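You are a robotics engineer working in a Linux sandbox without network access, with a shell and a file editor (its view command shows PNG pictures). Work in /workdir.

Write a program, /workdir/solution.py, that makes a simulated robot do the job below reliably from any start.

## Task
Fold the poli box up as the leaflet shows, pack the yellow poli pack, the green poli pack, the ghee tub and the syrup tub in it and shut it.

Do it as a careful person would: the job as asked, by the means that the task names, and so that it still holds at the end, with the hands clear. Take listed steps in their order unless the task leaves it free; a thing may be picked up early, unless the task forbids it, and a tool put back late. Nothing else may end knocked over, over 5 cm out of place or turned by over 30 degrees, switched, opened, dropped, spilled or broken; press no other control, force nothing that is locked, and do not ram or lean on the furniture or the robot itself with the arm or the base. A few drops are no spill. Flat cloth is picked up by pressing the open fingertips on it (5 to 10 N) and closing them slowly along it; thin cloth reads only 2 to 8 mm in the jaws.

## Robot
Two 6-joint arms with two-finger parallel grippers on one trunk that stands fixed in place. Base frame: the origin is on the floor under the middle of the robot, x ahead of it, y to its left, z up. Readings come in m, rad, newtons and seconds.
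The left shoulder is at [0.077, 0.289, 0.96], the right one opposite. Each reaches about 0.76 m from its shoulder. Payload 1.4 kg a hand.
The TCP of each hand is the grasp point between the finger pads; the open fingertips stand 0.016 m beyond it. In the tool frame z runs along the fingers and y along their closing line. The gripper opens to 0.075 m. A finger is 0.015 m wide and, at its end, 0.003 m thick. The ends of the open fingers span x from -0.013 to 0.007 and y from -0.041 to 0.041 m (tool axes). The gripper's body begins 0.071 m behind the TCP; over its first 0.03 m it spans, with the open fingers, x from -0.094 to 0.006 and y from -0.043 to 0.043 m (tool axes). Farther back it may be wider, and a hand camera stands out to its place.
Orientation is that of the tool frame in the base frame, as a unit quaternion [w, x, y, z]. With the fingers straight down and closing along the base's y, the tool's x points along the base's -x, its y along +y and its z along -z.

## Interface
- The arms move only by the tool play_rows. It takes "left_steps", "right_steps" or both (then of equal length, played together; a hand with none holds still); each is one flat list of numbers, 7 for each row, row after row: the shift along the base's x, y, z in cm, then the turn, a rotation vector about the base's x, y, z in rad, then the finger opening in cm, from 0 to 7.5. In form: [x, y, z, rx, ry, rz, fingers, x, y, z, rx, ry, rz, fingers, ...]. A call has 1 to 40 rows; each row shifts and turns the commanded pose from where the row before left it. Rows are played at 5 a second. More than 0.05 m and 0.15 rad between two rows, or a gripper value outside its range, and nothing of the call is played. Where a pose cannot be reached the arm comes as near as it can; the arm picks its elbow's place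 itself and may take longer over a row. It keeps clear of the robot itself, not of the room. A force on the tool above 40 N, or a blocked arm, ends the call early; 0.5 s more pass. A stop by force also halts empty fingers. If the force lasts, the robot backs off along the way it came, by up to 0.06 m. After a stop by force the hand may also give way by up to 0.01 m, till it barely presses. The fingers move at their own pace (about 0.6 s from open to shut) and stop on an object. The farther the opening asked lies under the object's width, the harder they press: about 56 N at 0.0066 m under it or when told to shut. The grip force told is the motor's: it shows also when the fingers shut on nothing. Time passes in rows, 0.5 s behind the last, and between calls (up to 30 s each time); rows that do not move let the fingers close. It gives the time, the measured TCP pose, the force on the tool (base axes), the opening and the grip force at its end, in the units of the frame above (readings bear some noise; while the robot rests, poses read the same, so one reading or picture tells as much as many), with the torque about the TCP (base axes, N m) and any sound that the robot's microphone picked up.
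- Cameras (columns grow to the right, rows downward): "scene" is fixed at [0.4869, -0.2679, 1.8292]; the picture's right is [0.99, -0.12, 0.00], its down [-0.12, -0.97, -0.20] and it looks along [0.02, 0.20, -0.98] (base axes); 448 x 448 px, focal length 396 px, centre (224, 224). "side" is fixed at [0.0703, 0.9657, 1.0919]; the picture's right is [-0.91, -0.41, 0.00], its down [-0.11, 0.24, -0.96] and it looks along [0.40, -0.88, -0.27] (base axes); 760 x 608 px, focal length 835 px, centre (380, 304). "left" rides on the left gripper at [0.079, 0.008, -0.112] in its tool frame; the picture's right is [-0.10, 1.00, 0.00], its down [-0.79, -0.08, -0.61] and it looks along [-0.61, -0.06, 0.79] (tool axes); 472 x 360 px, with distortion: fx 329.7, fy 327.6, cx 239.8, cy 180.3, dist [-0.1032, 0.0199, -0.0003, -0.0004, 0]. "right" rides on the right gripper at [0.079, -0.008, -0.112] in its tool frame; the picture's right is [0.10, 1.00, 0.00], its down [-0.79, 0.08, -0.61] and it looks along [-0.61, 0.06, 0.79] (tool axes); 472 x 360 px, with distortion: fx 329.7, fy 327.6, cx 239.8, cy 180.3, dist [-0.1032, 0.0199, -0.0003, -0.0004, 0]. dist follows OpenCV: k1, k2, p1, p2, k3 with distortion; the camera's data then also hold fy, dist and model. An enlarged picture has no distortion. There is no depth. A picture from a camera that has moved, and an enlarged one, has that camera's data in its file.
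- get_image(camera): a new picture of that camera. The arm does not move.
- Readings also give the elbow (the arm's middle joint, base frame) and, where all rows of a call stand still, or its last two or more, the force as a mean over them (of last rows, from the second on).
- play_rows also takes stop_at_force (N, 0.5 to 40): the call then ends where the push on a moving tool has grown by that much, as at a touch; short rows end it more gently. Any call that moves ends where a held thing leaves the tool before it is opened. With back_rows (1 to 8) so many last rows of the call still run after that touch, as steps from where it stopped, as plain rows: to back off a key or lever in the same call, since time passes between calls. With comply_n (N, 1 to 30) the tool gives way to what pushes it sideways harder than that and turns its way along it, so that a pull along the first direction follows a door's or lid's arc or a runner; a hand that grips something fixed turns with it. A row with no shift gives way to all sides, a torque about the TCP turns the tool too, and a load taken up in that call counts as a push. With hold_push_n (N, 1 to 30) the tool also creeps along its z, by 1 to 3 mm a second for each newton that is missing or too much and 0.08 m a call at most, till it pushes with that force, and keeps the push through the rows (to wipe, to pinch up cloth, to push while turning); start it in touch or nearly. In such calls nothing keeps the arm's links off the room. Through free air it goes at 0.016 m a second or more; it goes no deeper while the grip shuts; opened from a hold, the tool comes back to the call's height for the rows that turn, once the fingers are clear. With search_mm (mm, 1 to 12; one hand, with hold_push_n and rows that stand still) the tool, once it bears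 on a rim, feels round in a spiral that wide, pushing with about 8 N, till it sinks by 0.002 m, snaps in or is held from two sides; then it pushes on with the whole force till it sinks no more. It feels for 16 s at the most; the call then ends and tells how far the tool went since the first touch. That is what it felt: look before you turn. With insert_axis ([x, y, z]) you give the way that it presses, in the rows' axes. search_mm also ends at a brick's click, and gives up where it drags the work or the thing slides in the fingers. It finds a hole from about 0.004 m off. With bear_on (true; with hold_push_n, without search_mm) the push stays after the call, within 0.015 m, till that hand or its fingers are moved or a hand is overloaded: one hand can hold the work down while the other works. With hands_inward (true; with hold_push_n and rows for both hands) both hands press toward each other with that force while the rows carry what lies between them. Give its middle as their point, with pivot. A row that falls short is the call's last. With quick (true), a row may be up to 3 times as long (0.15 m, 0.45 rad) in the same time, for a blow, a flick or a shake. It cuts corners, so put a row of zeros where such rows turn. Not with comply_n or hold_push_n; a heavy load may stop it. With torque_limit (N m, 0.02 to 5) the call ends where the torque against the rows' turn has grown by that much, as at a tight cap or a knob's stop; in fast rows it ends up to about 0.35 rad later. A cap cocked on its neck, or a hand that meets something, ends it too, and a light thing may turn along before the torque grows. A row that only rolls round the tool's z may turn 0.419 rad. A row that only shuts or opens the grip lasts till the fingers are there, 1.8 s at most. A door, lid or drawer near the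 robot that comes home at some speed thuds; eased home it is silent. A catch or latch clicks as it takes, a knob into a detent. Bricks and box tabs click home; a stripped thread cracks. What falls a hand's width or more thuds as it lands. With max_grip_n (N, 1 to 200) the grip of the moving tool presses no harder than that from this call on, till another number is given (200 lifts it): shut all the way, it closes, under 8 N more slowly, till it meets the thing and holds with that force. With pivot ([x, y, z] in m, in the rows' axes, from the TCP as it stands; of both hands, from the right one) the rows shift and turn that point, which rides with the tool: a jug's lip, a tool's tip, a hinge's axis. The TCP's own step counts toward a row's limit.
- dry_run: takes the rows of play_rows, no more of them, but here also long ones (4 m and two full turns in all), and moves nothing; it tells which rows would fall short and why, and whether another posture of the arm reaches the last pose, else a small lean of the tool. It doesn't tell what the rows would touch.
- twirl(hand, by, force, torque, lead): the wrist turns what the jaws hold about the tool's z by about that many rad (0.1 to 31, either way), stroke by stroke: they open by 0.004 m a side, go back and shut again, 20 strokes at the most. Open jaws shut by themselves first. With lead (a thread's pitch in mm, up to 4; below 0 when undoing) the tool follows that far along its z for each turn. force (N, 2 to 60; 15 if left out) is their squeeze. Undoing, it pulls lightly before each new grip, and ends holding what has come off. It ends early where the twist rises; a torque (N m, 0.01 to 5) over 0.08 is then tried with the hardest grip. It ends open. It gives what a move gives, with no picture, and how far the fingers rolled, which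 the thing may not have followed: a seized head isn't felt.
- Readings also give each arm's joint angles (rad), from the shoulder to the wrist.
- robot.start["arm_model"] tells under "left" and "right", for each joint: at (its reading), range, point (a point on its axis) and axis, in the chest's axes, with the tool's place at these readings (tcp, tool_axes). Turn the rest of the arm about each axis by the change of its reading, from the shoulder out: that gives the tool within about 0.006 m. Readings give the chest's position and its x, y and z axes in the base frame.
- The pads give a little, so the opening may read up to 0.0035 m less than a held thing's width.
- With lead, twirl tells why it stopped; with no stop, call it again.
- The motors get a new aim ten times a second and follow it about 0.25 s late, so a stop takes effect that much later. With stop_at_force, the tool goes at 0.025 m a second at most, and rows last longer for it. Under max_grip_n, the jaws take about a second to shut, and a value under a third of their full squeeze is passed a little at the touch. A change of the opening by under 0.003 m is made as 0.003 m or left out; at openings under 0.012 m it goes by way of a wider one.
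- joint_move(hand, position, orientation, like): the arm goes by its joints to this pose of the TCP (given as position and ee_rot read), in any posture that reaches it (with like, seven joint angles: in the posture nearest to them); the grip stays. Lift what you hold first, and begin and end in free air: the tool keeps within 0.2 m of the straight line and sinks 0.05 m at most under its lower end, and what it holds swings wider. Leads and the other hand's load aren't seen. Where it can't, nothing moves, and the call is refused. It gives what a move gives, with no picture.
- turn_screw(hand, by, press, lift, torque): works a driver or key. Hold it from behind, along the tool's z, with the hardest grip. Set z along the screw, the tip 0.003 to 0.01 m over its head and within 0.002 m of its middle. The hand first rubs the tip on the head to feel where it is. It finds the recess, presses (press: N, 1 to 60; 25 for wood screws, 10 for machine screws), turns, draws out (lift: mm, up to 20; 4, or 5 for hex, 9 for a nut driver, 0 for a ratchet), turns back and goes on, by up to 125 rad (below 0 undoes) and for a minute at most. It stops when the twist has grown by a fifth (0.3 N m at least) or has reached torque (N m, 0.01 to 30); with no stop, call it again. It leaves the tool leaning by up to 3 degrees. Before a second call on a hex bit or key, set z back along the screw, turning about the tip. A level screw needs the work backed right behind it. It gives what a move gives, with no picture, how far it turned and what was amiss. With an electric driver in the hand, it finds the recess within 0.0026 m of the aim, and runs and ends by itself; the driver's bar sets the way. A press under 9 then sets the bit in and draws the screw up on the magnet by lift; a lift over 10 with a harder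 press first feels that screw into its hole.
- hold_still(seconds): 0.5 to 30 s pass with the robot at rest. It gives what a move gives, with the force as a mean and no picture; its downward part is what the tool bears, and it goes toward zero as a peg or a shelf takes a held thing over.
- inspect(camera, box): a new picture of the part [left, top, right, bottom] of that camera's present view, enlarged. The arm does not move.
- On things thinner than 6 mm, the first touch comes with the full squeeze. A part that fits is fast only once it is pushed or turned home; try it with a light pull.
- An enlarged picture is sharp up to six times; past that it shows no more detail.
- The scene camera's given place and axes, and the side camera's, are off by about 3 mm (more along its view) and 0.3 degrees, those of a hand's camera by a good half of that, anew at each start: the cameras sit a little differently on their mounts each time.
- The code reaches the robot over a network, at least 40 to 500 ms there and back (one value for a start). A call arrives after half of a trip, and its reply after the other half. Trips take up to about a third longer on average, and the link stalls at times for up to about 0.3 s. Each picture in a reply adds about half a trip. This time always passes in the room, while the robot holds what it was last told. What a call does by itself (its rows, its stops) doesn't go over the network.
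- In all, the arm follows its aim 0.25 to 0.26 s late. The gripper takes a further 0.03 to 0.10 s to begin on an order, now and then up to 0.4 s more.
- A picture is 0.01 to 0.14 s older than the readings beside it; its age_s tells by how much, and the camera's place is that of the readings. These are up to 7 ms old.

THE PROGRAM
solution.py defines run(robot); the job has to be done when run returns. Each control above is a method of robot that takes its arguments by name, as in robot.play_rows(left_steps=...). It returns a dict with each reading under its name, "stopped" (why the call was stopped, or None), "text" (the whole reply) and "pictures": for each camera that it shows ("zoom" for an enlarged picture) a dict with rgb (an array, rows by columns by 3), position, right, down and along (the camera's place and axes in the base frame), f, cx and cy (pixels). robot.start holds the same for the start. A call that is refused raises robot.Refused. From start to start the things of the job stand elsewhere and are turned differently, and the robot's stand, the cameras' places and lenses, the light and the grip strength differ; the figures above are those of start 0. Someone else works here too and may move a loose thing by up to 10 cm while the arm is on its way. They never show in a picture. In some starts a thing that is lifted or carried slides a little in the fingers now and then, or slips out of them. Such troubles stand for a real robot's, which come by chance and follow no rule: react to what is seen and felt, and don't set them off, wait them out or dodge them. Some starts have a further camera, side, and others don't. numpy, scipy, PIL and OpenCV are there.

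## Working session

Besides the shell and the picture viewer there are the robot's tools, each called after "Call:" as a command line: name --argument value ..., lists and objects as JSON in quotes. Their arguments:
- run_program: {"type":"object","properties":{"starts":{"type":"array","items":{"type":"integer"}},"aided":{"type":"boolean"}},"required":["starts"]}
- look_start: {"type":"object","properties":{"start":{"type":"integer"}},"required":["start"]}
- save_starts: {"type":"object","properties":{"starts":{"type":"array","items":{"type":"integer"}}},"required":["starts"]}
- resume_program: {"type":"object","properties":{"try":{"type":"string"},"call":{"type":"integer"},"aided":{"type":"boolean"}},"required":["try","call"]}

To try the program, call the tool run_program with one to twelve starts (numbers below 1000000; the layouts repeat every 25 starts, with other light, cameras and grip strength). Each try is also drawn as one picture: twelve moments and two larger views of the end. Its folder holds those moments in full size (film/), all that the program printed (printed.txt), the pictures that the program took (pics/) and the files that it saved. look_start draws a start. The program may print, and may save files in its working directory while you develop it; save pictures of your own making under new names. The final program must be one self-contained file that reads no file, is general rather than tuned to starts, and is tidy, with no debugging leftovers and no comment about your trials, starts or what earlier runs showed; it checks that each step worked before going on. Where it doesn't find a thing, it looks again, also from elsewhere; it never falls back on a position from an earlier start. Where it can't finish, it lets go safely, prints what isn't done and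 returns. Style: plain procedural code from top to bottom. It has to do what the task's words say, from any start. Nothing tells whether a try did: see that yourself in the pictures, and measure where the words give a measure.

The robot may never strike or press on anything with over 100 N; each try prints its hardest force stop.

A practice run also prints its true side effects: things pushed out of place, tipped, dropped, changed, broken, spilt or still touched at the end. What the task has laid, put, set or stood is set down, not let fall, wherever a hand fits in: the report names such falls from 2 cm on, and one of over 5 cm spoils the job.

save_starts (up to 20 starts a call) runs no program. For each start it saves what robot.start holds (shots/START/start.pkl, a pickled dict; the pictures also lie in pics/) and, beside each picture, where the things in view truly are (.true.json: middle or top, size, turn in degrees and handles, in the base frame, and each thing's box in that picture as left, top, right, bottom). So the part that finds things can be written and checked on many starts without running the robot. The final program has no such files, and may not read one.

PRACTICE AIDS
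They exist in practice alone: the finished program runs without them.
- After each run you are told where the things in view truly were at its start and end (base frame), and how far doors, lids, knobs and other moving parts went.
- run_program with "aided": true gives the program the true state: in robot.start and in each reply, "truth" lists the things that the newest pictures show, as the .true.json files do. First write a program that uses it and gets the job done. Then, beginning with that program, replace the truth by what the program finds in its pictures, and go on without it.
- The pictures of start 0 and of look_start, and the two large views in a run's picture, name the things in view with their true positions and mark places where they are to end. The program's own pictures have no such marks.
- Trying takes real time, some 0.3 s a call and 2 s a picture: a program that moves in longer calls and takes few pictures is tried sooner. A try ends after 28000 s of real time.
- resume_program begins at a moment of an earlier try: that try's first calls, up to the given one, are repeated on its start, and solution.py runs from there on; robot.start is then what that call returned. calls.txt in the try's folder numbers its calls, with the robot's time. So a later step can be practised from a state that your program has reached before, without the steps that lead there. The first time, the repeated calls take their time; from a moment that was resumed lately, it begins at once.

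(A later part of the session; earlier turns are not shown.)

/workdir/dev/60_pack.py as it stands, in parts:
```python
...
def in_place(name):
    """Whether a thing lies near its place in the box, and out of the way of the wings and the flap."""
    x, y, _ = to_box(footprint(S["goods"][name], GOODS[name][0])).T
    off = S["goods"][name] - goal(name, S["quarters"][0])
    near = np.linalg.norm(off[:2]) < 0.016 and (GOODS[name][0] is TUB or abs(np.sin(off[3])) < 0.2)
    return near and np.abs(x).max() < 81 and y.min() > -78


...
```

Call:
resume_program --try "124_start1012" --call 565

```text
start 1012: the program ran to its end; ended at 2339 s after 133 calls; force stops 0; side effects: none; picture: runs/127_start1012/film.png
truly, at the start (base frame, m): poli box middle [0.509, 0.207, 0.741], turned 9.0 degrees; poli pack middle [0.549, -0.151, 0.757], turned -89.0 degrees; poli box inside top [0.509, 0.208, 0.743], turned 9.0 degrees; poli pack middle [0.469, -0.152, 0.757], turned -89.0 degrees; ghee tub middle [0.383, -0.108, 0.759], turned -89.0 degrees; syrup tub middle [0.385, -0.198, 0.759], turned -89.0 degrees; poli box left side middle [0.395, 0.188, 0.741], turned to 0.0 degrees (shut 90.0, open 0.0); poli box left front ear middle [0.415, 0.067, 0.741], turned to -0.0 degrees (shut 90.0, open 0.0); poli box left back ear middle [0.376, 0.306, 0.741], turned to 0.0 degrees (shut 90.0, open 0.0); poli box front wall middle [0.529, 0.087, 0.741], turned to -0.0 degrees (shut 90.0, open 0.0); poli box wall top middle [0.534, 0.06, 0.741], turned to -0.0 degrees (shut 90.0, open 0.0); poli box inner wall middle [0.538, 0.034, 0.741], turned to 0.0 degrees (shut 90.0, open 0.0); poli box back wall middle [0.49, 0.326, 0.741], turned to -0.0 degrees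 (shut 90.0, open 0.0); poli box left lid wing middle [0.366, 0.426, 0.741], turned to 0.0 degrees (shut 90.0, open 0.0); order tray middle [0.464, -0.152, 0.746], turned -89.0 degrees; poli box right side middle [0.624, 0.226, 0.741], turned to 0.0 degrees (shut 90.0, open 0.0)
truly, at the end (base frame, m): poli box middle [0.44, 0.129, 0.741], turned 39.0 degrees; poli pack middle [0.473, 0.092, 0.756], turned 40.0 degrees; poli box inside top [0.439, 0.13, 0.743], turned 39.0 degrees; poli pack middle [0.432, 0.14, 0.756], turned 39.0 degrees; ghee tub middle [0.371, 0.149, 0.758], turned -113.0 degrees; syrup tub middle [0.425, 0.196, 0.758], turned -141.0 degrees
truly, parts that move: poli box left side turns from 90 (shut) to 0 (open) degrees: 0 at the start, 0 to 90.3 on the way, 89.6 at the end; poli box left front ear turns from 90 (shut) to 0 (open) degrees: -0 at the start, -0 to -0 on the way, -0 at the end; poli box left back ear turns from 90 (shut) to 0 (open) degrees: 0 at the start, 0 to 90 on the way, 89.4 at the end; poli box front wall turns from 90 (shut) to 0 (open) degrees: -0 at the start, -0 to 89.4 on the way, 89.4 at the end; poli box wall top turns from 90 (shut) to 0 (open) degrees: -0 at the start, -0 to 90.1 on the way, 89.9 at the end; poli box inner wall turns from 90 (shut) to 0 (open) degrees: 0 at the start, 0 to 89.3 on the way, 89.3 at the end; poli box back wall turns from 90 (shut) to 0 (open) degrees: -0 at the start, -0 to 90.5 on the way, 87.5 at the end; poli box left lid wing turns from 90 (shut) to 0 (open) degrees: 0 at the start, 0 to 92 on the way, 91.4 at the end
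```

```bash
cd /workdir; cut -c1-170 runs/127_start1012/log.txt | grep -v "work lag\|drag lag"| head -60
```

```text
    see YPP #566 q1.00  d[1, -2, 0]
yellow poli pack [ -1.  -43.9   3. ] True
    see GPP #567 q0.68  d[-5, -1, 0]
green poli pack [-17.3  12.8   3. ] False
    see tray #568 q1.00  d[0, 0, 0]
    see GPP #569 q0.69  d[-1, -1, 0]
pack green poli pack l c4 [-18, 12, 13] t14 r50 l c0 [0, 13, 13] t14 r48 -14 (-14, 0)
    see GPP #571 left q0.70  d[3, 0, 0]
setback: the green poli pack is not in the hand
    see tray #578 q1.00  d[-1, 0, 0]
    see box #579 q0.92  d[0, 0, 0] 
    see GPP #580 q0.77  d[-3, -8, -1]
    see tray #581 q1.00  d[1, 0, 0]
    see GPP #582 q0.77  d[0, 0, 0]
pack green poli pack r c4 [-22, 4, 13] t14 r25 r c0 [0, 13, 13] t14 r24 -14 (-14, 0)
    see GPP #584 right q0.76  d[-2, 0, 0]
setback: the green poli pack is not in the hand
    see tray #591 q1.00  d[-1, 0, 0]
    see box #592 q0.93  d[0, 0, 0] 
    see GPP #593 q0.77  d[2, -3, 1]
    see tray #594 q1.00  d[1, 0, 0]
    see GPP #595 q0.77  d[0, 0, 0]
  slide box [455, -35, 10] -> [455, -35, 10]
  slide tray [429, -339, 92] -> [429, -339, 92]
    see GPP #596 q0.77  d[0, 0, 0]
pack green poli pack l c6 [-20, 1, 13] t25 r52 l c0 [0, 13, 13] t18 r49 -25 (-25, 0)
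    see GPP #598 left q0.66  d[7, 1, 0]
setback: the green poli pack is not in the hand
    see tray #605 q1.00  d[0, 0, 0]
    see box #606 q0.92  d[0, 0, 0] 
    see GPP #607 q0.79  d[3, -4, 1]
    see tray #608 q1.00  d[-1, 0, 0]
    see GPP #609 q0.78  d[0, 0, 0]
  slide box [455, -35, 10] -> [455, -35, 10]
  slide tray [429, -339, 92] -> [429, -339, 92]
    see GPP #610 q0.77  d[0, 0, 0]
pack green poli pack r c6 [-18, -4, 13] t25 r23 r c0 [0, 13, 13] t18 r25 -25 (-25, 0)
    see GPP #612 right q0.77  d[0, 0, 0]
setback: the green poli pack is not in the hand
    see tray #619 q1.00  d[1, 0, 0]
    see box #620 q0.93  d[0, 0, 0] 
    see GPP #621 q0.76  d[4, 4, 0]
    see tray #622 q1.00  d[-1, 0, 0]
    see GPP #623 q0.76  d[0, 0, 0]
  slide box [455, -35, 10] -> [455, -35, 10]
  slide tray [429, -339, 92] -> [429, -339, 92]
    see GPP #624 q0.75  d[0, 0, 0]
pack green poli pack r c12 [-14, -1, 13] t16 r24 r c0 [0, 13, 13] t14 r24 -14 (-14, 0)
    see GPP #626 right q0.84  d[-2, -1, 0]
    see box #635 q0.93  d[0, 0, 0] 
    see GPP #636 q0.75  d[2, 1, 1]
green poli pack [ 2.1 13.7  3. ] True
    see GT #637 q0.61  d[-1, 2, 0]
ghee tub [-42.6  59.5   3. ] True
    see ST #638 q0.59  d[0, 1, 0]
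syrup tub [29.2 62.1  3. ] True
    see YPP #639 q1.00  d[5, -5, 1]
yellow poli pack [  3.2 -49.2   3. ] True
    see GPP #640 q0.75  d[0, 1, -1]
green poli pack [ 2.2 14.1  3. ] True
```

View /workdir/runs/127_start1012/film.png

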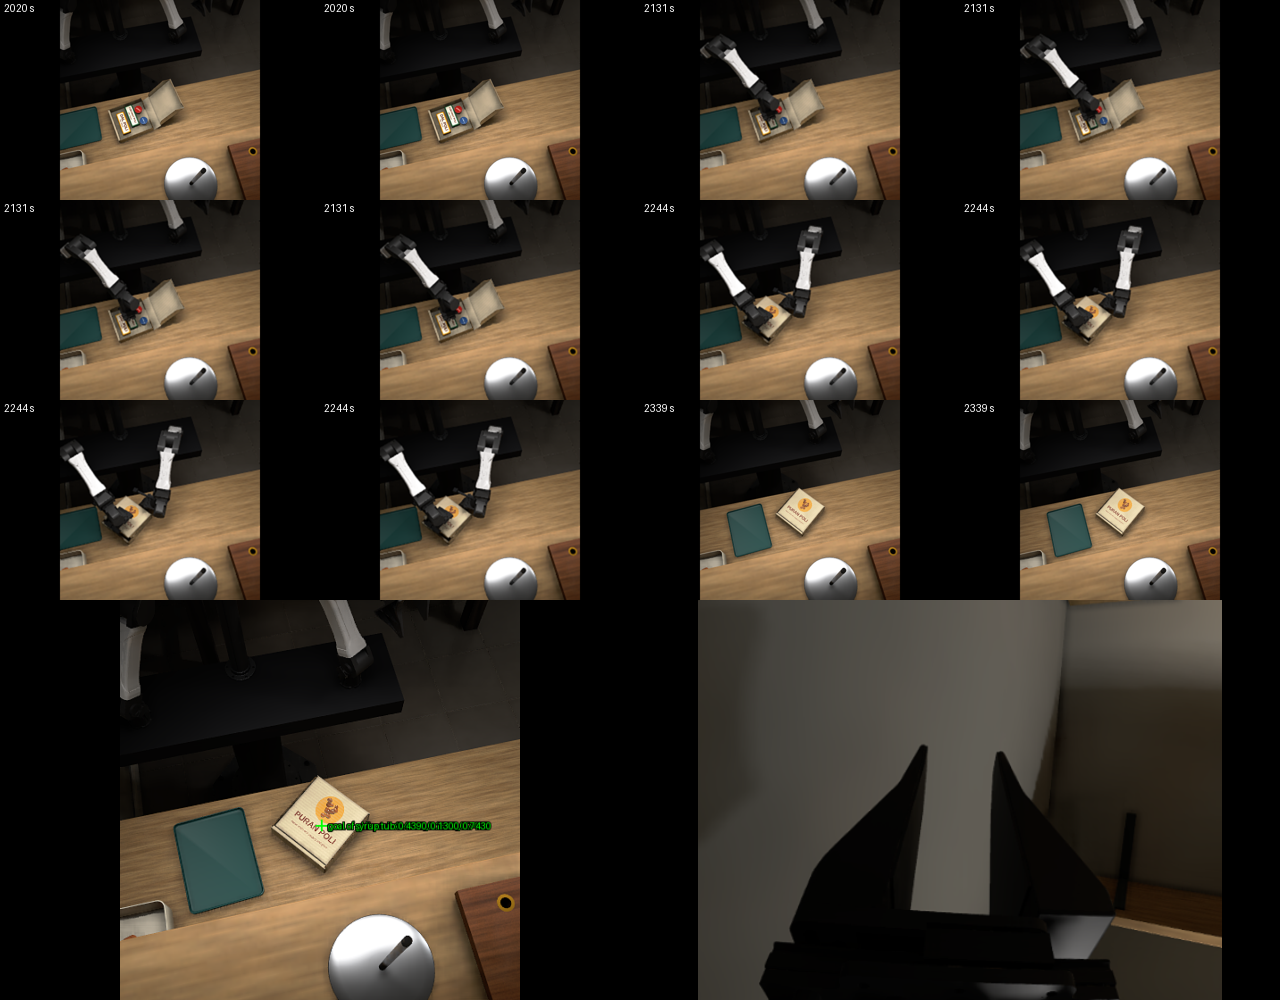

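```bash
cd /workdir; sed -n '571,577p' runs/127_start1012/calls.txt | cut -c1-200; tail -n +61 runs/127_start1012/log.txt | grep -v "work lag\|drag lag" | cut -c1-150 | head -20; ls runs/127_start1012/pics | head -30 | tr '\n' ' '; cat dev/20_arm.py
```

```text
571 2029.6 s get_image
572 2032.4 s play_rows
573 2037.7 s play_rows
574 2039.5 s play_rows
575 2041.4 s play_rows
576 2042.8 s play_rows
577 2050.2 s play_rows
    see GT #641 q0.60  d[1, -1, 0]
ghee tub [-42.3  58.4   3. ] True
    see ST #642 q0.59  d[0, 0, 0]
syrup tub [29.2 62.1  3. ] True
shut_lid BW=88 L=93 LF=87
  slide box [455, -35, 10] -> [455, -55, 40]
      pinch gap 2.0 r c1 [-92, -20, 28] t0 r-57
    see box #652 q0.97  d[-6, 1, 0] 
  ready [450, -54, 40] merit 39 r c10 [0, 123, 196] t22 r7 l c12 [0, 103, 38] t29 r89 cpu 4
    see box #678 q0.94  d[2, -2, -1] BW=87 L=95 LF=86
@678 done t=2273 real=181
  slide box [451, -56, 39] -> [451, 124, 39]
    see box #688 q0.95  d[-8, 6, 0] 
  slide tray [429, -339, 92] -> [469, -159, 2]
      pinch gap 3.2 r c6 [-381, -459, 4] t11 r-18
    see tray #698 q1.00  d[7, -3, 2]
END 698 LS=89 RS=91 LFE=90 RFE=90 LBE=90 RBE=89 FW=90 WT=90 IW=90 BW=87 L=94 LLW=92 RLW=89 LF=86
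629_zoom.json 629_zoom.png 630_zoom.json 630_zoom.png 631_zoom.json 631_zoom.png 632_zoom.json 632_zoom.png 633_zoom.json 633_zoom.png 635_left.json 635_left.png 642_zoom.json 642_zoom.png 643_zoom.json 643_zoom.png 644_zoom.json 644_zoom.png 645_zoom.json 645_zoom.png 646_zoom.json 646_zoom.png 648_right.json 648_right.png 655_zoom.json 655_zoom.png 656_zoom.json 656_zoom.png 657_zoom.json 657_zoom.png 
# ---------------------------------------------------------------- the arms
# A pose is (place of the TCP, tool axes, opening in mm, force and moment that the tool exerts), all as they truly are.

JOINTS = [0, 1, 3, 4, 5, 6]
TIP = 16.0  # mm from the TCP to the fingertips
UPPER_ARM, FOREARM, WRIST_LENGTH, ELBOW_OFFSET = 0.264, 0.2523, 0.074, 0.24
WRIST = np.array([-0.044, 0.0, -0.1663])  # where the last two axes meet, in the tool frame
LINK_WEIGHTS = np.array([0.0, 13.7, 9.8, 4.4, 3.9, 6.9])
STIFFNESS = np.array([80.0, 80.0, 80.0, 10.0, 10.0, 10.0])
FRICTION = np.radians(0.22)  # how far a joint trails its command
LOAD_FLEX = np.radians([0, 0.01, 0.1, 0.6, 0.6, 0])  # how far a link gives beyond its motor, per N m
MOST_GIVE = 0.1  # with its command much farther off than this, an arm counts as blocked
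NO_LOAD = np.zeros(6)
# An arm's errors: joint offsets, joint flex per N m, shift and turn of the camera on the hand, tilt and shift of the foot.
AS_READ = np.zeros(23)
ARM_GUESS = np.r_[np.radians([0, -0.15, 0.2, 0, 0, 0, 0, 0.05, 0.03, 0.62, 0.9, 0]), 0, 0, 0.001, 0, 0, 0, 0, -0.012, 0, 0, 0.001]
ARM_DOUBT = np.r_[np.radians([0.45, 0.25, 0.35, 2, 1.5, 2, 1e-3, 0.02, 0.08, 0.12, 0.2, 1e-3]),
                  0.001, 0.0013, 0.0025, 0.002, 0.002, 0.002, 0.004, 0.004, 0.007, 0.003, 0.002]


def mount(hand, cal):
    """The place and axes of an arm's foot, and the sense in which its upright joints turn."""
    cal = S["cal"][hand] if cal is None else cal
    return S["feet"][hand][0] + cal[20:], rot([cal[18], cal[19], 0]), S["feet"][hand][1]


def forward(hand, q, cal=None):
    """The tool's place and axes, and the joints' points and axes, at one or many sets of joint angles."""
    foot, M, side = mount(hand, cal)
    ahead, left, up = M.T
    yaw, lean, bend, pitch, sway, roll = np.moveaxis(q, -1, 0)[..., None]
    h, a = np.cos(yaw) * ahead + np.sin(side * yaw) * left, np.cos(yaw) * left - np.sin(side * yaw) * ahead
    pitch = lean + bend + pitch
    upper, fore, d = (np.sin(t) * h + np.cos(t) * up for t in (lean, lean + bend - ELBOW_OFFSET, pitch))
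    n = np.sin(pitch) * up - np.cos(pitch) * h
    z = np.sin(sway) * d + side * np.cos(sway) * a
    y = np.sin(sway) * a - side * np.cos(sway) * d
    c, s = np.cos(roll), np.sin(side * roll)
    R = np.stack([s * y - c * n, c * y + s * n, z], -1)
    points = foot + np.cumsum(np.stack([0 * h, 0.02 * h, UPPER_ARM * upper, FOREARM * fore, WRIST_LENGTH * d, 0 * h], -2), -2)
    return points[..., 5, :] - R @ WRIST, R, points, np.stack([side * up + 0 * h, a, a, a, -side * n, side * z], -2)


def inverse(hand, p, R, cal=None):
    """Joint angles for one or many tool poses, and the room (rad) left to the joints' ends."""
    foot, M, side = mount(hand, cal)
    wrist, R = (p + R @ WRIST - foot) @ M, M.T @ R
    z, h = R[..., 2], wrist * [1, 1, 0]
    h /= np.linalg.norm(h, axis=-1, keepdims=True)
    a = cross(EZ, h)
    pitch = np.arctan2((z * h).sum(-1), z[..., 2]) % (2 * np.pi)
    d = np.sin(pitch)[..., None] * h + np.cos(pitch)[..., None] * EZ
    v = wrist - WRIST_LENGTH * d - 0.02 * h
    span = np.linalg.norm(v, axis=-1)
    lean = np.arctan2((v * h).sum(-1), v[..., 2]) - np.arccos(
        np.clip((span ** 2 + UPPER_ARM ** 2 - FOREARM ** 2) / (2 * span * UPPER_ARM), -1, 1))
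    bend = np.arccos(np.clip((span ** 2 - UPPER_ARM ** 2 - FOREARM ** 2) / (2 * UPPER_ARM * FOREARM), -1, 1))
    n = cross(d, a)
    roll = np.arctan2((R[..., 1] * n).sum(-1), -(R[..., 0] * n).sum(-1))
    q = np.stack([side * np.arctan2(h[..., 1], h[..., 0]), lean, bend + ELBOW_OFFSET, pitch - lean - bend - ELBOW_OFFSET,
                  np.pi / 2 - side * np.arcsin(np.clip((z * a).sum(-1), -1, 1)), side * roll], -1)
    return q, np.minimum(joint_room(hand, q - (S["cal"][hand] if cal is None else cal)[:6]), (UPPER_ARM + FOREARM - span) * 8)


def joint_room(hand, q):
    return np.minimum(q - S["ranges"][hand][:, 0], S["ranges"][hand][:, 1] - q).min(-1)


def jacobian(hand, q):
    p, _, points, axes = forward(hand, q)
    return np.concatenate([cross(axes, p[..., None, :] - points), axes], -1)


def joint_errors(hand, q, load=NO_LOAD, cal=None):
    """By how much the joints truly stand beyond their readings."""
    cal = S["cal"][hand] if cal is None else cal
    p, R, points, axes = forward(hand, q, cal)
    centres = np.vstack([(points[:4] + points[1:5]) / 2, points[5] + np.outer([0.035, 0.065], R[:, 2])])
    moments = np.cumsum((centres * LINK_WEIGHTS[:, None])[::-1], 0)[::-1]
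    weights = np.cumsum(LINK_WEIGHTS[::-1])[::-1]
    torques = (np.cross(moments - points * weights[:, None], -EZ) * axes).sum(1)
    return cal[:6] + cal[6:12] * torques - LOAD_FLEX * (np.c_[np.cross(axes, p - points), axes] @ load)


def joints(hand):
    return np.array(S["reply"][hand + "_joint angles"])[JOINTS]


def read_pose(hand):
    return np.array(S["reply"][hand + "_position"]), from_quat(S["reply"][hand + "_ee_rot"])


def gap(hand):
    return S["reply"][hand + "_finger_gap"] / MM


def felt(hand):
    """The force and moment that the tool exerts, from how far the joints stay behind their commands."""
    q = joints(hand)
    J = jacobian(hand, q)
    torques = STIFFNESS * (inverse(hand, *S["sent"][hand], AS_READ)[0] - q - S["lead"][hand])
    scale = np.diag([1, 1, 1, 0.05, 0.05, 0.05]) * 20
    A = J @ scale / (STIFFNESS * FRICTION)[:, None]
    return scale @ np.linalg.solve(A.T @ A + np.eye(6), A.T @ (torques / (STIFFNESS * FRICTION)))


def true_pose(hand):
    q = joints(hand)
    return forward(hand, q + joint_errors(hand, q, felt(hand)))[:2]


def rebase(hand):
    """Take up the robot's own view that the hand is commanded to where it stands."""
    S["sent"][hand], S["lead"][hand] = read_pose(hand), np.zeros(6)
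    S["aim"][hand] = (*true_pose(hand), S["aim"].get(hand, (0, 0, 75.0))[2], NO_LOAD)
    S["unsure"].add(hand)


def begin(robot):
    start = robot.start
    S.update(robot=robot, reply=start, feet={}, ranges={}, cal={"scene": np.zeros(6)}, aim={}, sent={}, lead={}, unsure=set(),
             setbacks={hand: [] for hand in HANDS}, fruitless={hand: [] for hand in HANDS}, clicks=0, alarms=0, room={}, paper={},
             sights=[], angles=dict.fromkeys(PANELS, 0.0), utmost={}, goods={}, quarters=(0, 1, 3))
    for hand in HANDS:
        model = start["arm_model"][hand]
        S["feet"][hand] = np.add(start["chest position"], [*model["point"][0][:2], 0]), model["axis"][0][2]
        S["ranges"][hand] = np.array(model["range"])[JOINTS]
        S["cal"][hand] = ARM_GUESS.copy()
        rebase(hand)


def between(a, b, s):
    """The pose at the fraction s of the way from a to b."""
    return a[0] + (b[0] - a[0]) * s, rot(rotvec(b[1] @ a[1].T) * s) @ a[1], a[2] + (b[2] - a[2]) * s, a[3] + (b[3] - a[3]) * s


def line(a, b, step=35.0, rows=1):
    """Rows from pose a to pose b, at most step mm apart."""
    angle = np.linalg.norm(rotvec(b[1] @ a[1].T))
    n = int(np.ceil(max(rows, np.linalg.norm(b[0] - a[0]) / (step * MM), angle / min(0.12, step * 0.012),
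                        np.linalg.norm(b[3][:3] - a[3][:3]) / 1.5)))
    return [between(a, b, (k + 1) / n) for k in range(n)]


def rows_for(hand, poses):
    """The rows that take a hand through poses, allowing for its errors, its softness and its friction."""
    (p0, R0), rows = S["sent"][hand], []
    q = inverse(hand, *S["aim"][hand][:2])[0]
    for p, R, opening, load in poses:
        before, q = q, inverse(hand, p, R)[0]
        S["lead"][hand] = np.clip(S["lead"][hand] + 2 * (q - before), -FRICTION, FRICTION)
        give = jacobian(hand, q) @ load / STIFFNESS
        share = min(1.0, MOST_GIVE / (np.linalg.norm(forward(hand, q + give)[0] - p) + 1e-9))
        command = q - joint_errors(hand, q, load * share) + give * share + S["lead"][hand]
        p, R = forward(hand, np.clip(command, S["ranges"][hand][:, 0] + [0, 0, 0.3, 0, 0, 0], S["ranges"][hand][:, 1]), AS_READ)[:2]
        shift, spin = p - p0, rotvec(R @ R0.T)
        shift *= min(1.0, 0.049 / (np.linalg.norm(shift) + 1e-9))
        spin *= min(1.0, 0.148 / (np.linalg.norm(spin) + 1e-9))
        rows += [*(shift * 100), *spin, np.clip(opening / 10, 0, 7.5)]
        p0, R0 = p0 + shift, rot(spin) @ R0
    S["sent"][hand], S["aim"][hand] = (p0, R0), poses[-1]
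    return [float(v) for v in rows]


def play(paths, carrying=False, **options):
    """Move the hands through poses, one a row. A move that is cut short is a setback."""
    count, first = max(len(path) for path in paths.values()), 0
    while first < count:
        rows = range(first, min(first + 40, count))
        steps = {hand + "_steps": rows_for(hand, [path[min(k, len(path) - 1)] for k in rows]) for hand, path in paths.items()}
        reply = S["reply"] = S["robot"].play_rows(**steps, **options)
        S["clicks"] += sum(line.count("click") for line in reply["text"].splitlines() if line.startswith("heard"))
        first += len(rows)
        if reply["stopped"] or "hand out of reach" in reply["text"]:
            for hand in paths:
                rebase(hand)
            row = re.search(r"stopped in row (\d+).*left the tool", reply["text"])
            short = np.array(re.findall(r"short by ([\d.]+) m and ([\d.]+) rad", reply["text"]), float)
            if row and not carrying:
                first = rows[0] + int(row[1])
            elif reply["stopped"] or not len(short) or (short > [0.005, 0.07]).any():
                raise Setback(reply["stopped"] or "a pose was out of reach")


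def move(hand, *poses, step=35.0, rows=1, **options):
    path, last = [], S["aim"][hand]
    for pose in poses:
        path += line(last, pose, step, rows)
        last = pose
    play({hand: path}, **options)


def tool(point, axes, opening, at=(0, 0, TIP), force=(0, 0, 0), moment=(0, 0, 0)):
    """The pose that has the tool's point `at` (mm) at `point` and exerts a force there; all else in the box frame."""
    B, arm = box_axes(), axes @ np.asarray(at, float)
    load = np.r_[B @ force, B @ (cross(arm * MM, np.asarray(force)) + moment)]
    return to_world(np.asarray(point, float) - arm), B @ axes, float(opening), load


def heading(hand, p):
    v = p - S["feet"][hand][0]
    return np.degrees(np.arctan2(v[1], v[0]))


def pose_at(hand, q, opening):
    return (*forward(hand, q)[:2], opening, NO_LOAD)


def swing(hand, q0, q1, opening):
    """Rows that turn the joints evenly from q0 to q1."""
    way = np.linalg.norm(forward(hand, q0)[0] - forward(hand, q1)[0])
    n = int(np.ceil(max(way / 0.03, np.abs(q1 - q0).sum() / 0.16, np.abs(q1 - q0).max() / 0.1, 1)))
    return [pose_at(hand, q0 + (q1 - q0) * (k + 1) / n, opening) for k in range(n)]


def displaced(pose, by):
    return (pose[0] + by, *pose[1:])


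def shut(pose):
    return (*pose[:2], 0.0, NO_LOAD)


def raised(pose, height):
    return pose[0] + EZ * max(0.0, TABLE + height * MM - pose[0][2]), pose[1], pose[2], NO_LOAD
```

```bash
cd /workdir; sed -i 's/np.abs(x).max() < 81 and/np.abs(x).max() < 80 and/' dev/60_pack.py; cat dev/25_plan.py dev/30_see.py
```

```text
# ---------------------------------------------------------------- keeping clear
# The arms are modelled as balls, obstacles as convex solids (A, b), which hold the points x with A x <= b.

# x, y, z and radius in the tool frame (mm); a finger's y counts from its pad
FINGER_BALLS = np.array([
    (-1, 2, 11, 5), (3, 3, -2, 5), (-17, 3, -1, 6), (2, 5, -20, 7), (-31, 5, -19, 8), (0, 7, -40, 9), (-24, 7, -42, 12),
    (-48, 7, -36, 10), (-70, 8, -52, 11), (-88, 9, -58, 11), (-6, 11, -60, 14)], float)
HAND_BALLS = np.array([
    (-10, 30, -80, 20), (-10, -30, -80, 20), (-80, 32, -76, 22), (-80, -32, -76, 22), (-44, 24, -80, 24), (-44, -24, -80, 24),
    (-44, 0, -118, 33), (-74, 0, -98, 20), (88, 0, -113, 24), (48, 0, -119, 12), (12, 0, -124, 12)], float)
RADII = MM * np.r_[FINGER_BALLS[:, 3], FINGER_BALLS[:, 3], HAND_BALLS[:, 3], 35, 42, 50, 36, 36, 36, 42, 58, 58, [42] * 5]
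UPPER = -5  # the last balls are the upper arm's
TIP_BALLS = [0, len(FINGER_BALLS)]
BIG_BALLS = np.r_[TIP_BALLS, 6, 6 + len(FINGER_BALLS), np.flatnonzero(RADII > 0.0125)]
FRONT_BALLS = np.arange(2 * len(FINGER_BALLS) + len(HAND_BALLS))
PARKED = np.array([-0.5, -0.55, 1.28, 1.45, np.pi / 2, 0.0])


def other(hand):
    return HANDS[1 - HANDS.index(hand)]


def block(centre, axes, half):
    A = np.vstack([axes.T, -axes.T])
    return A, A @ centre + np.r_[half, half]


SHELF = block(np.array([0.06, 0, 0.841]), np.eye(3), [0.12, 0.438, 0.063])


def slab(name, frames):
    """A panel of the box as an obstacle."""
    outline = cv2.convexHull(np.array(PANELS[name][3], np.float32))[:, 0].astype(float)
    sides = np.roll(outline, -1, 0) - outline
    A = np.vstack([np.c_[sides[:, 1], -sides[:, 0], 0 * sides[:, 0]] / np.linalg.norm(sides, axis=1)[:, None], EZ, -EZ])
    b = np.r_[(A[:-2, :2] * outline).sum(1), CARD, 0] * MM
    R, t = frames[name]
    A = A @ (box_axes() @ R).T
    return A, b + A @ to_world(t)


def panels(skip=(), **changes):
    """The raised panels as obstacles."""
    frames = panel_frames({**S["angles"], **changes})
    return [slab(name, frames) for name, (R, t) in frames.items() if name not in skip and (R[2, 2] < 0.99 or t[2] > 8)]


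def sweeping(states, touched=(), skip=()):
    """The panels as obstacles that change from pose to pose; the fingers may meet those that are touched."""
    frames = [panel_frames({**S["angles"], **state}) for state in states]
    raised = [name for name in PANELS if name not in skip and any(f[name][0][2, 2] < 0.99 or f[name][1][2] > 8 for f in frames)]
    slabs = {name: [np.array(a) for a in zip(*(slab(name, f) for f in frames))] for name in raised}
    return [(A, b, 2 * len(FINGER_BALLS) * (name in touched)) for name, (A, b) in slabs.items()]


def balls(hand, q, opening, cal=None):
    """The middles of the arm's balls, at one or many sets of joint angles."""
    p, R, points, axes = forward(hand, q, cal)
    finger = FINGER_BALLS[:, :3] + np.asarray(opening, float)[..., None, None] / 2 * EY
    local = np.concatenate([finger, finger * [1, -1, 1], HAND_BALLS[:, :3] + 0 * finger[..., :1, :]], -2) * MM
    elbow, knuckle, wrist = (points[..., k, :] for k in (2, 3, 4))
    above = cross(knuckle - elbow, axes[..., 1, :]) / FOREARM
    links = [wrist, wrist - S["feet"][hand][1] * 0.066 * axes[..., 4, :], knuckle + 0.15 * (wrist - knuckle)]
    links += [knuckle + (elbow - knuckle) * s + max(0.018, 0.04 * s * (s < 1)) * above for s in (0.15, 0.3, 0.45, 0.6, 0.8, 1)]
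    links += [elbow + (points[..., 1, :] - elbow) * s for s in (0.15, 0.4, 0.65, 0.9, 1.15)]
    return np.concatenate([p[..., None, :] + local @ np.swapaxes(R, -1, -2), np.stack(links, -2)], -2)


def distance(middles, solid):
    A, b, first = (*solid, 0)[:3]
    return ((A @ middles[..., first:UPPER, :].swapaxes(-1, -2) - b[..., None]).max(-2) - RADII[first:UPPER]).min(-1)


def squares(a, b):
    """The squared distances between two sets of points."""
    return (a * a).sum(-1)[..., None] + (b * b).sum(-1)[..., None, :] - 2 * a @ b.swapaxes(-1, -2)


def stacked(paths):
    return [np.array([[pose[k] for pose in path] for path in paths]) for k in range(4)]


def assess(hand, p, R, opening, load, solids):
    """For paths of equal length: the least clearance (mm), and the balls as they stand and as they are commanded."""
    q, room = inverse(hand, p, R)
    loaded_q = q + (jacobian(hand, q) @ load[..., None])[..., 0] / STIFFNESS
    command = loaded_q - S["cal"][hand][:6]
    room = np.minimum(room, joint_room(hand, command))
    middles, sent = balls(hand, q, opening), balls(hand, command, opening, AS_READ)
    height, index = middles[..., 2] - RADII - TABLE, cells(middles)
    own = np.sqrt(squares(middles[..., UPPER + 1:, :], middles[..., FRONT_BALLS, :]).min(-2))
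    gaps = [(room - 0.03) * 0.25, (room > 0.03) - 0.5, 2 * (MOST_GIVE - np.linalg.norm(forward(hand, loaded_q)[0] - p, axis=-1)),
            np.delete(height, TIP_BALLS, -1).min(-1) + 0.012, (own - RADII[FRONT_BALLS]).min(-1) - 0.05,
            np.where(height < 0.012, 2 * S["top"][index] * MM - 0.016, 1).min(-1),
            np.maximum(S["clutter"][index] * MM - RADII, height - 0.11).min(-1), distance(sent, SHELF) - 0.012]
    gaps += [distance(middles, solid) for solid in (SHELF, *S["room"].values(), *solids)]
    return np.min([g.min(1) for g in gaps], 0) / MM, np.stack([middles, sent], 2).reshape(len(p), -1, len(RADII), 3)


def apart(one, many):
    """The least distance (mm) between the balls of one path and those of each of many paths."""
    a, b = (np.float32(middles[..., BIG_BALLS, :] - [0.4, 0, TABLE]) for middles in (one, many))
    d = np.sqrt(np.abs(squares(a, b.reshape(-1, 3)).min(0))) - RADII[BIG_BALLS, None].astype(np.float32)
    return (d.min(0).reshape(b.shape[:-1]) - RADII[BIG_BALLS]).min((1, 2)) / MM


def rank(options, solids, least=0, enough=20):
    """Options are (cost, hand, path, details). Gives those that are clear, best first, with merit and balls.

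    An option that has led to a setback has less merit from then on.
    """
    ranked = []
    for hand in HANDS:
        own = [option for option in options if option[1] == hand]
        if own:
            p, R, opening, load = stacked([option[2] for option in own])
            gaps, middles = assess(hand, p, R, opening, load, solids)
            merits = np.minimum(gaps, enough) - [option[0] for option in own]
            for place, axes, _, _ in S["setbacks"][hand]:
                merits -= 8 * (np.linalg.norm(p[:, -1] - place, axis=1) + 0.1 * np.linalg.norm(R[:, -1] - axes, axis=(1, 2)) < 0.025)
            ranked += [entry for g, *entry in zip(gaps, merits, own, middles) if g > least]
    return sorted(ranked, key=lambda entry: -entry[0])


def blame(*options):
    for _, hand, path, _ in filter(None, options):
        S["setbacks"][hand].append(path[-1])


def choose(works, holds):
    """The best pair of ranked options, one for each hand, in which the arms keep apart and the blank does not spin."""
    best = (-np.inf, None, None)
    for hand in HANDS:
        partners = [entry for entry in holds if entry[1][1] != hand]
        if not partners:
            continue
        merits, middles = np.array([entry[0] for entry in partners]), np.array([entry[2] for entry in partners])
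        press, _, late = partners[0][1][3]
        for merit, option, own in [entry for entry in works if entry[1][1] == hand][:40]:
            twist = np.abs([cross(p - middles[:, 0, 0], load[:3])[:, 2] + load[5] for p, _, _, load in option[2]]).max(0)
            total = merit + merits - 40 * np.maximum(twist - 0.2 * (press > 0), 0)
            fit = np.flatnonzero((twist < 0.5) & (total + 30 > best[0]))[:250]
            if len(fit):
                gaps = apart(own[2 * late:], middles[fit])
                total = np.where(gaps > 4, total[fit] + np.minimum(gaps, 30), -np.inf)
                if total.max() > best[0]:
                    best = total.max(), option, partners[fit[total.argmax()]][1]
    return best


def plan(works, obstacles, holds=None, hold_obstacles=(), *shapes):
    """The merit of the best way to do a job, and its options for the working hand and for the holding one.

    A job is the options and obstacles for the working hand, a function that gives the options for the holding
    hand, that hand's obstacles, and then the shapes through which the box passes.
    """
    ranked = rank(works, [*obstacles, tray_solid()])
    if not ranked or (elbow_room("box", S["box"][None], swept(shapes), None, shapes) if shapes else footing("box", S["box"][None])) < 3:
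        return -np.inf, None, None
    return choose(ranked, rank(holds(), [*hold_obstacles, tray_solid()])) if holds else (ranked[0][0] + 50, ranked[0][1], None)


def standing(hand):
    p, R, opening, _ = S["aim"][hand]
    return balls(hand, inverse(hand, p, R)[0], opening)[None, None]


def hovering(hand, pose, height):
    """Joint angles that have the fingertips straight above their place in a pose; the tool leans outward if it has to."""
    p, R = raised(pose, height)[:2]
    leans = np.array([turn(unit(cross(p - S["feet"][hand][0], EZ)), a) for a in range(0, 70, 5)]) @ R
    q, room = inverse(hand, p + (R[:, 2] - leans[:, :, 2]) * TIP * MM, leans)
    return q[np.argmax(np.minimum(room, 0.05))]


def travel(hand, pose, height=90, thing=None, **options):
    """Go up, across by the joints, and down to a pose, by the lowest way that is clear, if the thing is still there."""
    start, rng = S["aim"][hand], np.random.default_rng(0)
    low, high = S["ranges"][hand].T + S["cal"][hand][:6] + [[0.04, 0.04, 0.42, 0.04, 0.04, 0.04], [-0.04] * 6]
    solids = [SHELF, *S["room"].values(), *(panels() if "box" in S else [])]
    lifts, best = height + np.array([0, 50, 110, 170]), (-np.inf, None)
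    for k in range(300):
        ends = lifts[[k // 3] * 2] if k < 12 else rng.choice(lifts, 2)
        q0, q1 = (np.clip(hovering(hand, a, lift), low, high) for a, lift in zip((start, pose), ends))
        middle = (q0 + q1) / 2
        via = (middle, middle - [0, 0.35, 0, -0.2, 0, 0], (middle + PARKED) / 2)[k % 3] + rng.normal(0, 0.3, 6) * (k >= 12)
        via = np.clip(via, low + 0.06, high - 0.06)
        across = swing(hand, q0, via, pose[2]) + swing(hand, via, q1, pose[2])
        p, R, opening, _ = (a[0] for a in stacked([across]))
        middles = balls(hand, inverse(hand, p, R)[0], opening)
        gaps = [distance(middles, solid).min() for solid in solids] + [(middles[..., 2] - RADII).min() - TABLE - 0.025]
        gaps += [(p @ A.T - b).max(-1).min() - 0.045 for A, b in solids if options.get("carrying")]
        clear = min(min(gaps) / MM, apart(middles, standing(other(hand)))[0], 25)
        if clear > best[0] + 2:
            best = clear, line(start, pose_at(hand, q0, start[2])) + across
        if best[0] > 22 - k / 12:
            break
    if best[0] < 5:
        print("tight travel", hand, best[0])
    if thing:
        play({hand: best[1]})
        make_sure(thing)
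    play({hand: best[1] * (not thing) + line(best[1][-1], pose, 25)}, **options)


def park(hand):
    """Lift the hand and put it out of the way."""
    goal = pose_at(hand, PARKED, S["aim"][hand][2])
    if np.linalg.norm(goal[0] - S["aim"][hand][0]) > MM:
        travel(hand, goal, 130)
    p, R = S["sent"][hand]
    if hand in S["unsure"] or np.linalg.norm(p - read_pose(hand)[0]) > 0.012:
        S["reply"] = S["robot"].joint_move(hand=hand, position=p.tolist(), like=S["reply"][hand + "_joint angles"],
                                           orientation=np.roll(Rotation.from_matrix(R).as_quat(), 1).tolist())
        S["unsure"].discard(hand)


def let_go():
    """From whatever state: take off all load, open the fingers, draw them back and park the hands; a holding one goes last."""
    for _ in range(4):
        try:
            first, last = sorted(HANDS, key=lambda hand: (gap(hand) < 1, -S["aim"][hand][0][2]))
            if gap(last) < 1 and S["aim"][last][0][2] < TABLE + 0.03:
                move(last, loaded(S["aim"][last], -EZ * 8))
            for hand in (first, last):
                p, R, opening, _ = S["aim"][hand]
                if p[2] < TABLE + 0.3:
                    move(hand, (p, R, opening, NO_LOAD))
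                    opening = 75.0 * (gap(hand) > 1)
                    for _ in range(2):
                        if gap(hand) < opening - 5:
                            play({hand: [(p, R, opening, NO_LOAD)] * 5}, max_grip_n=200)
                    back = p + (EZ - 3 * R[:, 2]) * 0.01
                    if inverse(hand, back, R)[1] > 0.03:
                        move(hand, (back, R, opening, NO_LOAD), step=10)
                park(hand)
            return
        except Setback as reason:
            print("while drawing back:", reason)
    raise Trouble("the hands cannot get clear")


def retract():
    """Draw both hands up from where they start, and turn them aside."""
    paths = {}
    for hand in HANDS:
        high = np.r_[joints(hand)[0], PARKED[1:]]
        paths[hand] = swing(hand, joints(hand), high, 75.0) + swing(hand, high, PARKED, 75.0)
    play(paths)
    for hand in HANDS:
        park(hand)

# ---------------------------------------------------------------- pictures

def camera_of(picture):
    cam = dict(picture)
    cam["position"] = np.array(picture["position"], float)
    cam["axes"] = Rotation.from_matrix(np.array([picture[k] for k in ("right", "down", "along")], float).T).as_matrix()
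    return cam


def moved(cam, M, t):
    return dict(cam, position=M @ cam["position"] + t, axes=M @ cam["axes"])


def nudged(cam, v):
    """The camera shifted and turned by v, in its own axes."""
    return dict(cam, position=cam["position"] + cam["axes"] @ v[:3], axes=cam["axes"] @ rot(v[3:]))


def project(cam, points):
    """Pixel indices of points; those far outside the view land outside the picture."""
    d = (points - cam["position"]) @ cam["axes"]
    depth = np.maximum(d[..., 2], 0.005)
    x, y = d[..., 0] / depth, d[..., 1] / depth
    if cam.get("dist") is not None:
        r2 = np.minimum(x * x + y * y, 1.6)
        gain = 1 + cam["dist"][0] * r2 + cam["dist"][1] * r2 * r2
        x, y = x * gain, y * gain
    return np.stack([cam["f"] * x + cam["cx"] - 0.5, cam.get("fy", cam["f"]) * y + cam["cy"] - 0.5], -1)


def sample(image, uv):
    return ndimage.map_coordinates(image, [uv[..., 1], uv[..., 0]], order=1)


def gripper_parts(opening):
    """Corners (tool frame, mm) of convex pieces that make up the gripper."""
    parts = []
    for s in (-1, 1):
        g = opening / 2
        parts.append([(x, s * (g + y), z) for x, y, z in (
            (-8, 0, 16), (6, 0, 16), (-8, 3, 16), (6, 3, 16), (-56, 0, -37), (-56, 16, -37),
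            (8, 0, -71), (8, 26, -71), (-94, 0, -71), (-94, 26, -71), (-94, 0, -58), (-94, 26, -58))])
    parts.append([(x, y, z) for x in (-94, 8) for y in (-52, 52) for z in (-71, -100)])
    return [np.array(part, float) for part in parts]


def paint(mask, cam, corners):
    """Mark what a convex thing covers in a picture."""
    points = np.vstack([np.linspace(a, b, 4) for a in corners for b in corners])
    points = points[(points - cam["position"]) @ cam["axes"][:, 2] > 0.012]
    if len(points) > 2:
        hull = cv2.convexHull(np.clip(project(cam, points), -3000, 3000).astype(np.int32))
        cv2.fillConvexPoly(mask, hull, 1)


def hand_picture(hand):
    """A picture of a hand's camera, placed by the readings, with its own fingers masked."""
    cam = camera_of(S["robot"].get_image(camera=hand)["pictures"][hand])
    p, R = read_pose(hand)
    mask = np.zeros(cam["rgb"].shape[:2], np.uint8)
    for part in gripper_parts(gap(hand)):
        paint(mask, cam, p + part * MM @ R.T)
    cam.update(hand=hand, q=joints(hand), tool=(p, R), hidden=cv2.dilate(mask, np.ones((15, 15))) > 0)
    return cam


def corrected(cam, cal=None):
    """A camera put where it truly is."""
    if "hand" in cam:
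        cal = S["cal"][cam["hand"]] if cal is None else cal
        p0, R0 = cam["tool"]
        p1, R1 = forward(cam["hand"], cam["q"] + joint_errors(cam["hand"], cam["q"], cal=cal), cal)[:2]
        return nudged(moved(cam, R1 @ R0.T, p1 - R1 @ R0.T @ p0), cal[12:18])
    return nudged(cam, S["cal"]["scene"] if cal is None else cal)


def scene_picture(points=None):
    """A picture of the scene camera, enlarged to the given points."""
    if points is None:
        cam = camera_of(S["robot"].get_image(camera="scene")["pictures"]["scene"])
    else:
        uv = project(S["scene"], points)
        size = S["scene"]["rgb"].shape[0]
        half = int(np.clip((uv.max(0) - uv.min(0)).max() / 2 + 6, size / 12, size / 2))
        u, v = np.clip((uv.max(0) + uv.min(0)) / 2, half, size - half).astype(int).tolist()
        reply = S["robot"].inspect(camera="scene", box=[u - half, v - half, u + half, v + half])
        cam = camera_of(reply["pictures"]["zoom"])
    return dict(cam, hidden=robot_mask(cam))


def slopes(cam, blur=0.8):
    """The gradient of the logarithm of the blue channel, in which card stands out against wood."""
    gy, gx = np.gradient(ndimage.gaussian_filter(np.log(cam["rgb"][..., 2].astype(np.float32) + 20), blur))
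    gx[cam["hidden"]] = gy[cam["hidden"]] = 0
    return gx, gy


PLAN = (0.0, -0.8, 0.003, 334, 534)  # the table plan: x and y of its corner, m a cell, cells along x and y


def plan_points(z):
    x, y = np.meshgrid(np.arange(PLAN[3]), np.arange(PLAN[4]), indexing="ij")
    return np.stack([PLAN[0] + x * PLAN[2], PLAN[1] + y * PLAN[2], np.full(x.shape, z)], -1)


def plan_view(cam, z):
    """The picture laid on the level plane at height z."""
    uv = project(cam, plan_points(z)).astype(np.float32)
    return cv2.remap(np.ascontiguousarray(cam["rgb"]), uv[..., 0], uv[..., 1], cv2.INTER_LINEAR).astype(np.float32)


def find_blank(cam, table):
    """Search the whole table for the flat blank's outline. Gives its pose and how well it fits."""
    view = plan_view(cam, table + CARD * MM)
    pale = ndimage.gaussian_filter(np.log((view[..., 2] + 8) / (view[..., 0] + 8)) + 0.4 * np.log(view[..., 1] + 8), 0.7)
    dark = ndimage.binary_dilation(view.max(2) < 40, iterations=1)
    gx, gy = np.gradient(pale)
    weight = ~dark / np.sqrt(gx ** 2 + gy ** 2 + 0.04 ** 2)
    gx, gy = (np.pad(g * weight, 140).astype(np.float32) for g in (gx, gy))
    points, normals = flat_edges()
    best = (-1.0, None)
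    for degrees in np.arange(-180, 180, 2.0):
        M = turn(EZ, degrees)
        cells, n = np.round(points @ M.T * MM / PLAN[2]).astype(int) + 140, normals @ M.T
        score = 0
        for g, k in ((gx, 0), (gy, 1)):
            kernel = np.zeros((281, 281), np.float32)
            np.add.at(kernel, (cells[:, 0], cells[:, 1]), -n[:, k])
            score = score + cv2.matchTemplate(g, kernel, cv2.TM_CCORR)
        i, j = np.unravel_index(score.argmax(), score.shape)
        if score[i, j] > best[0]:
            best = score[i, j], np.array([PLAN[0] + i * PLAN[2], PLAN[1] + j * PLAN[2], table, np.radians(degrees)])
    return best[1], best[0] / len(points)
```

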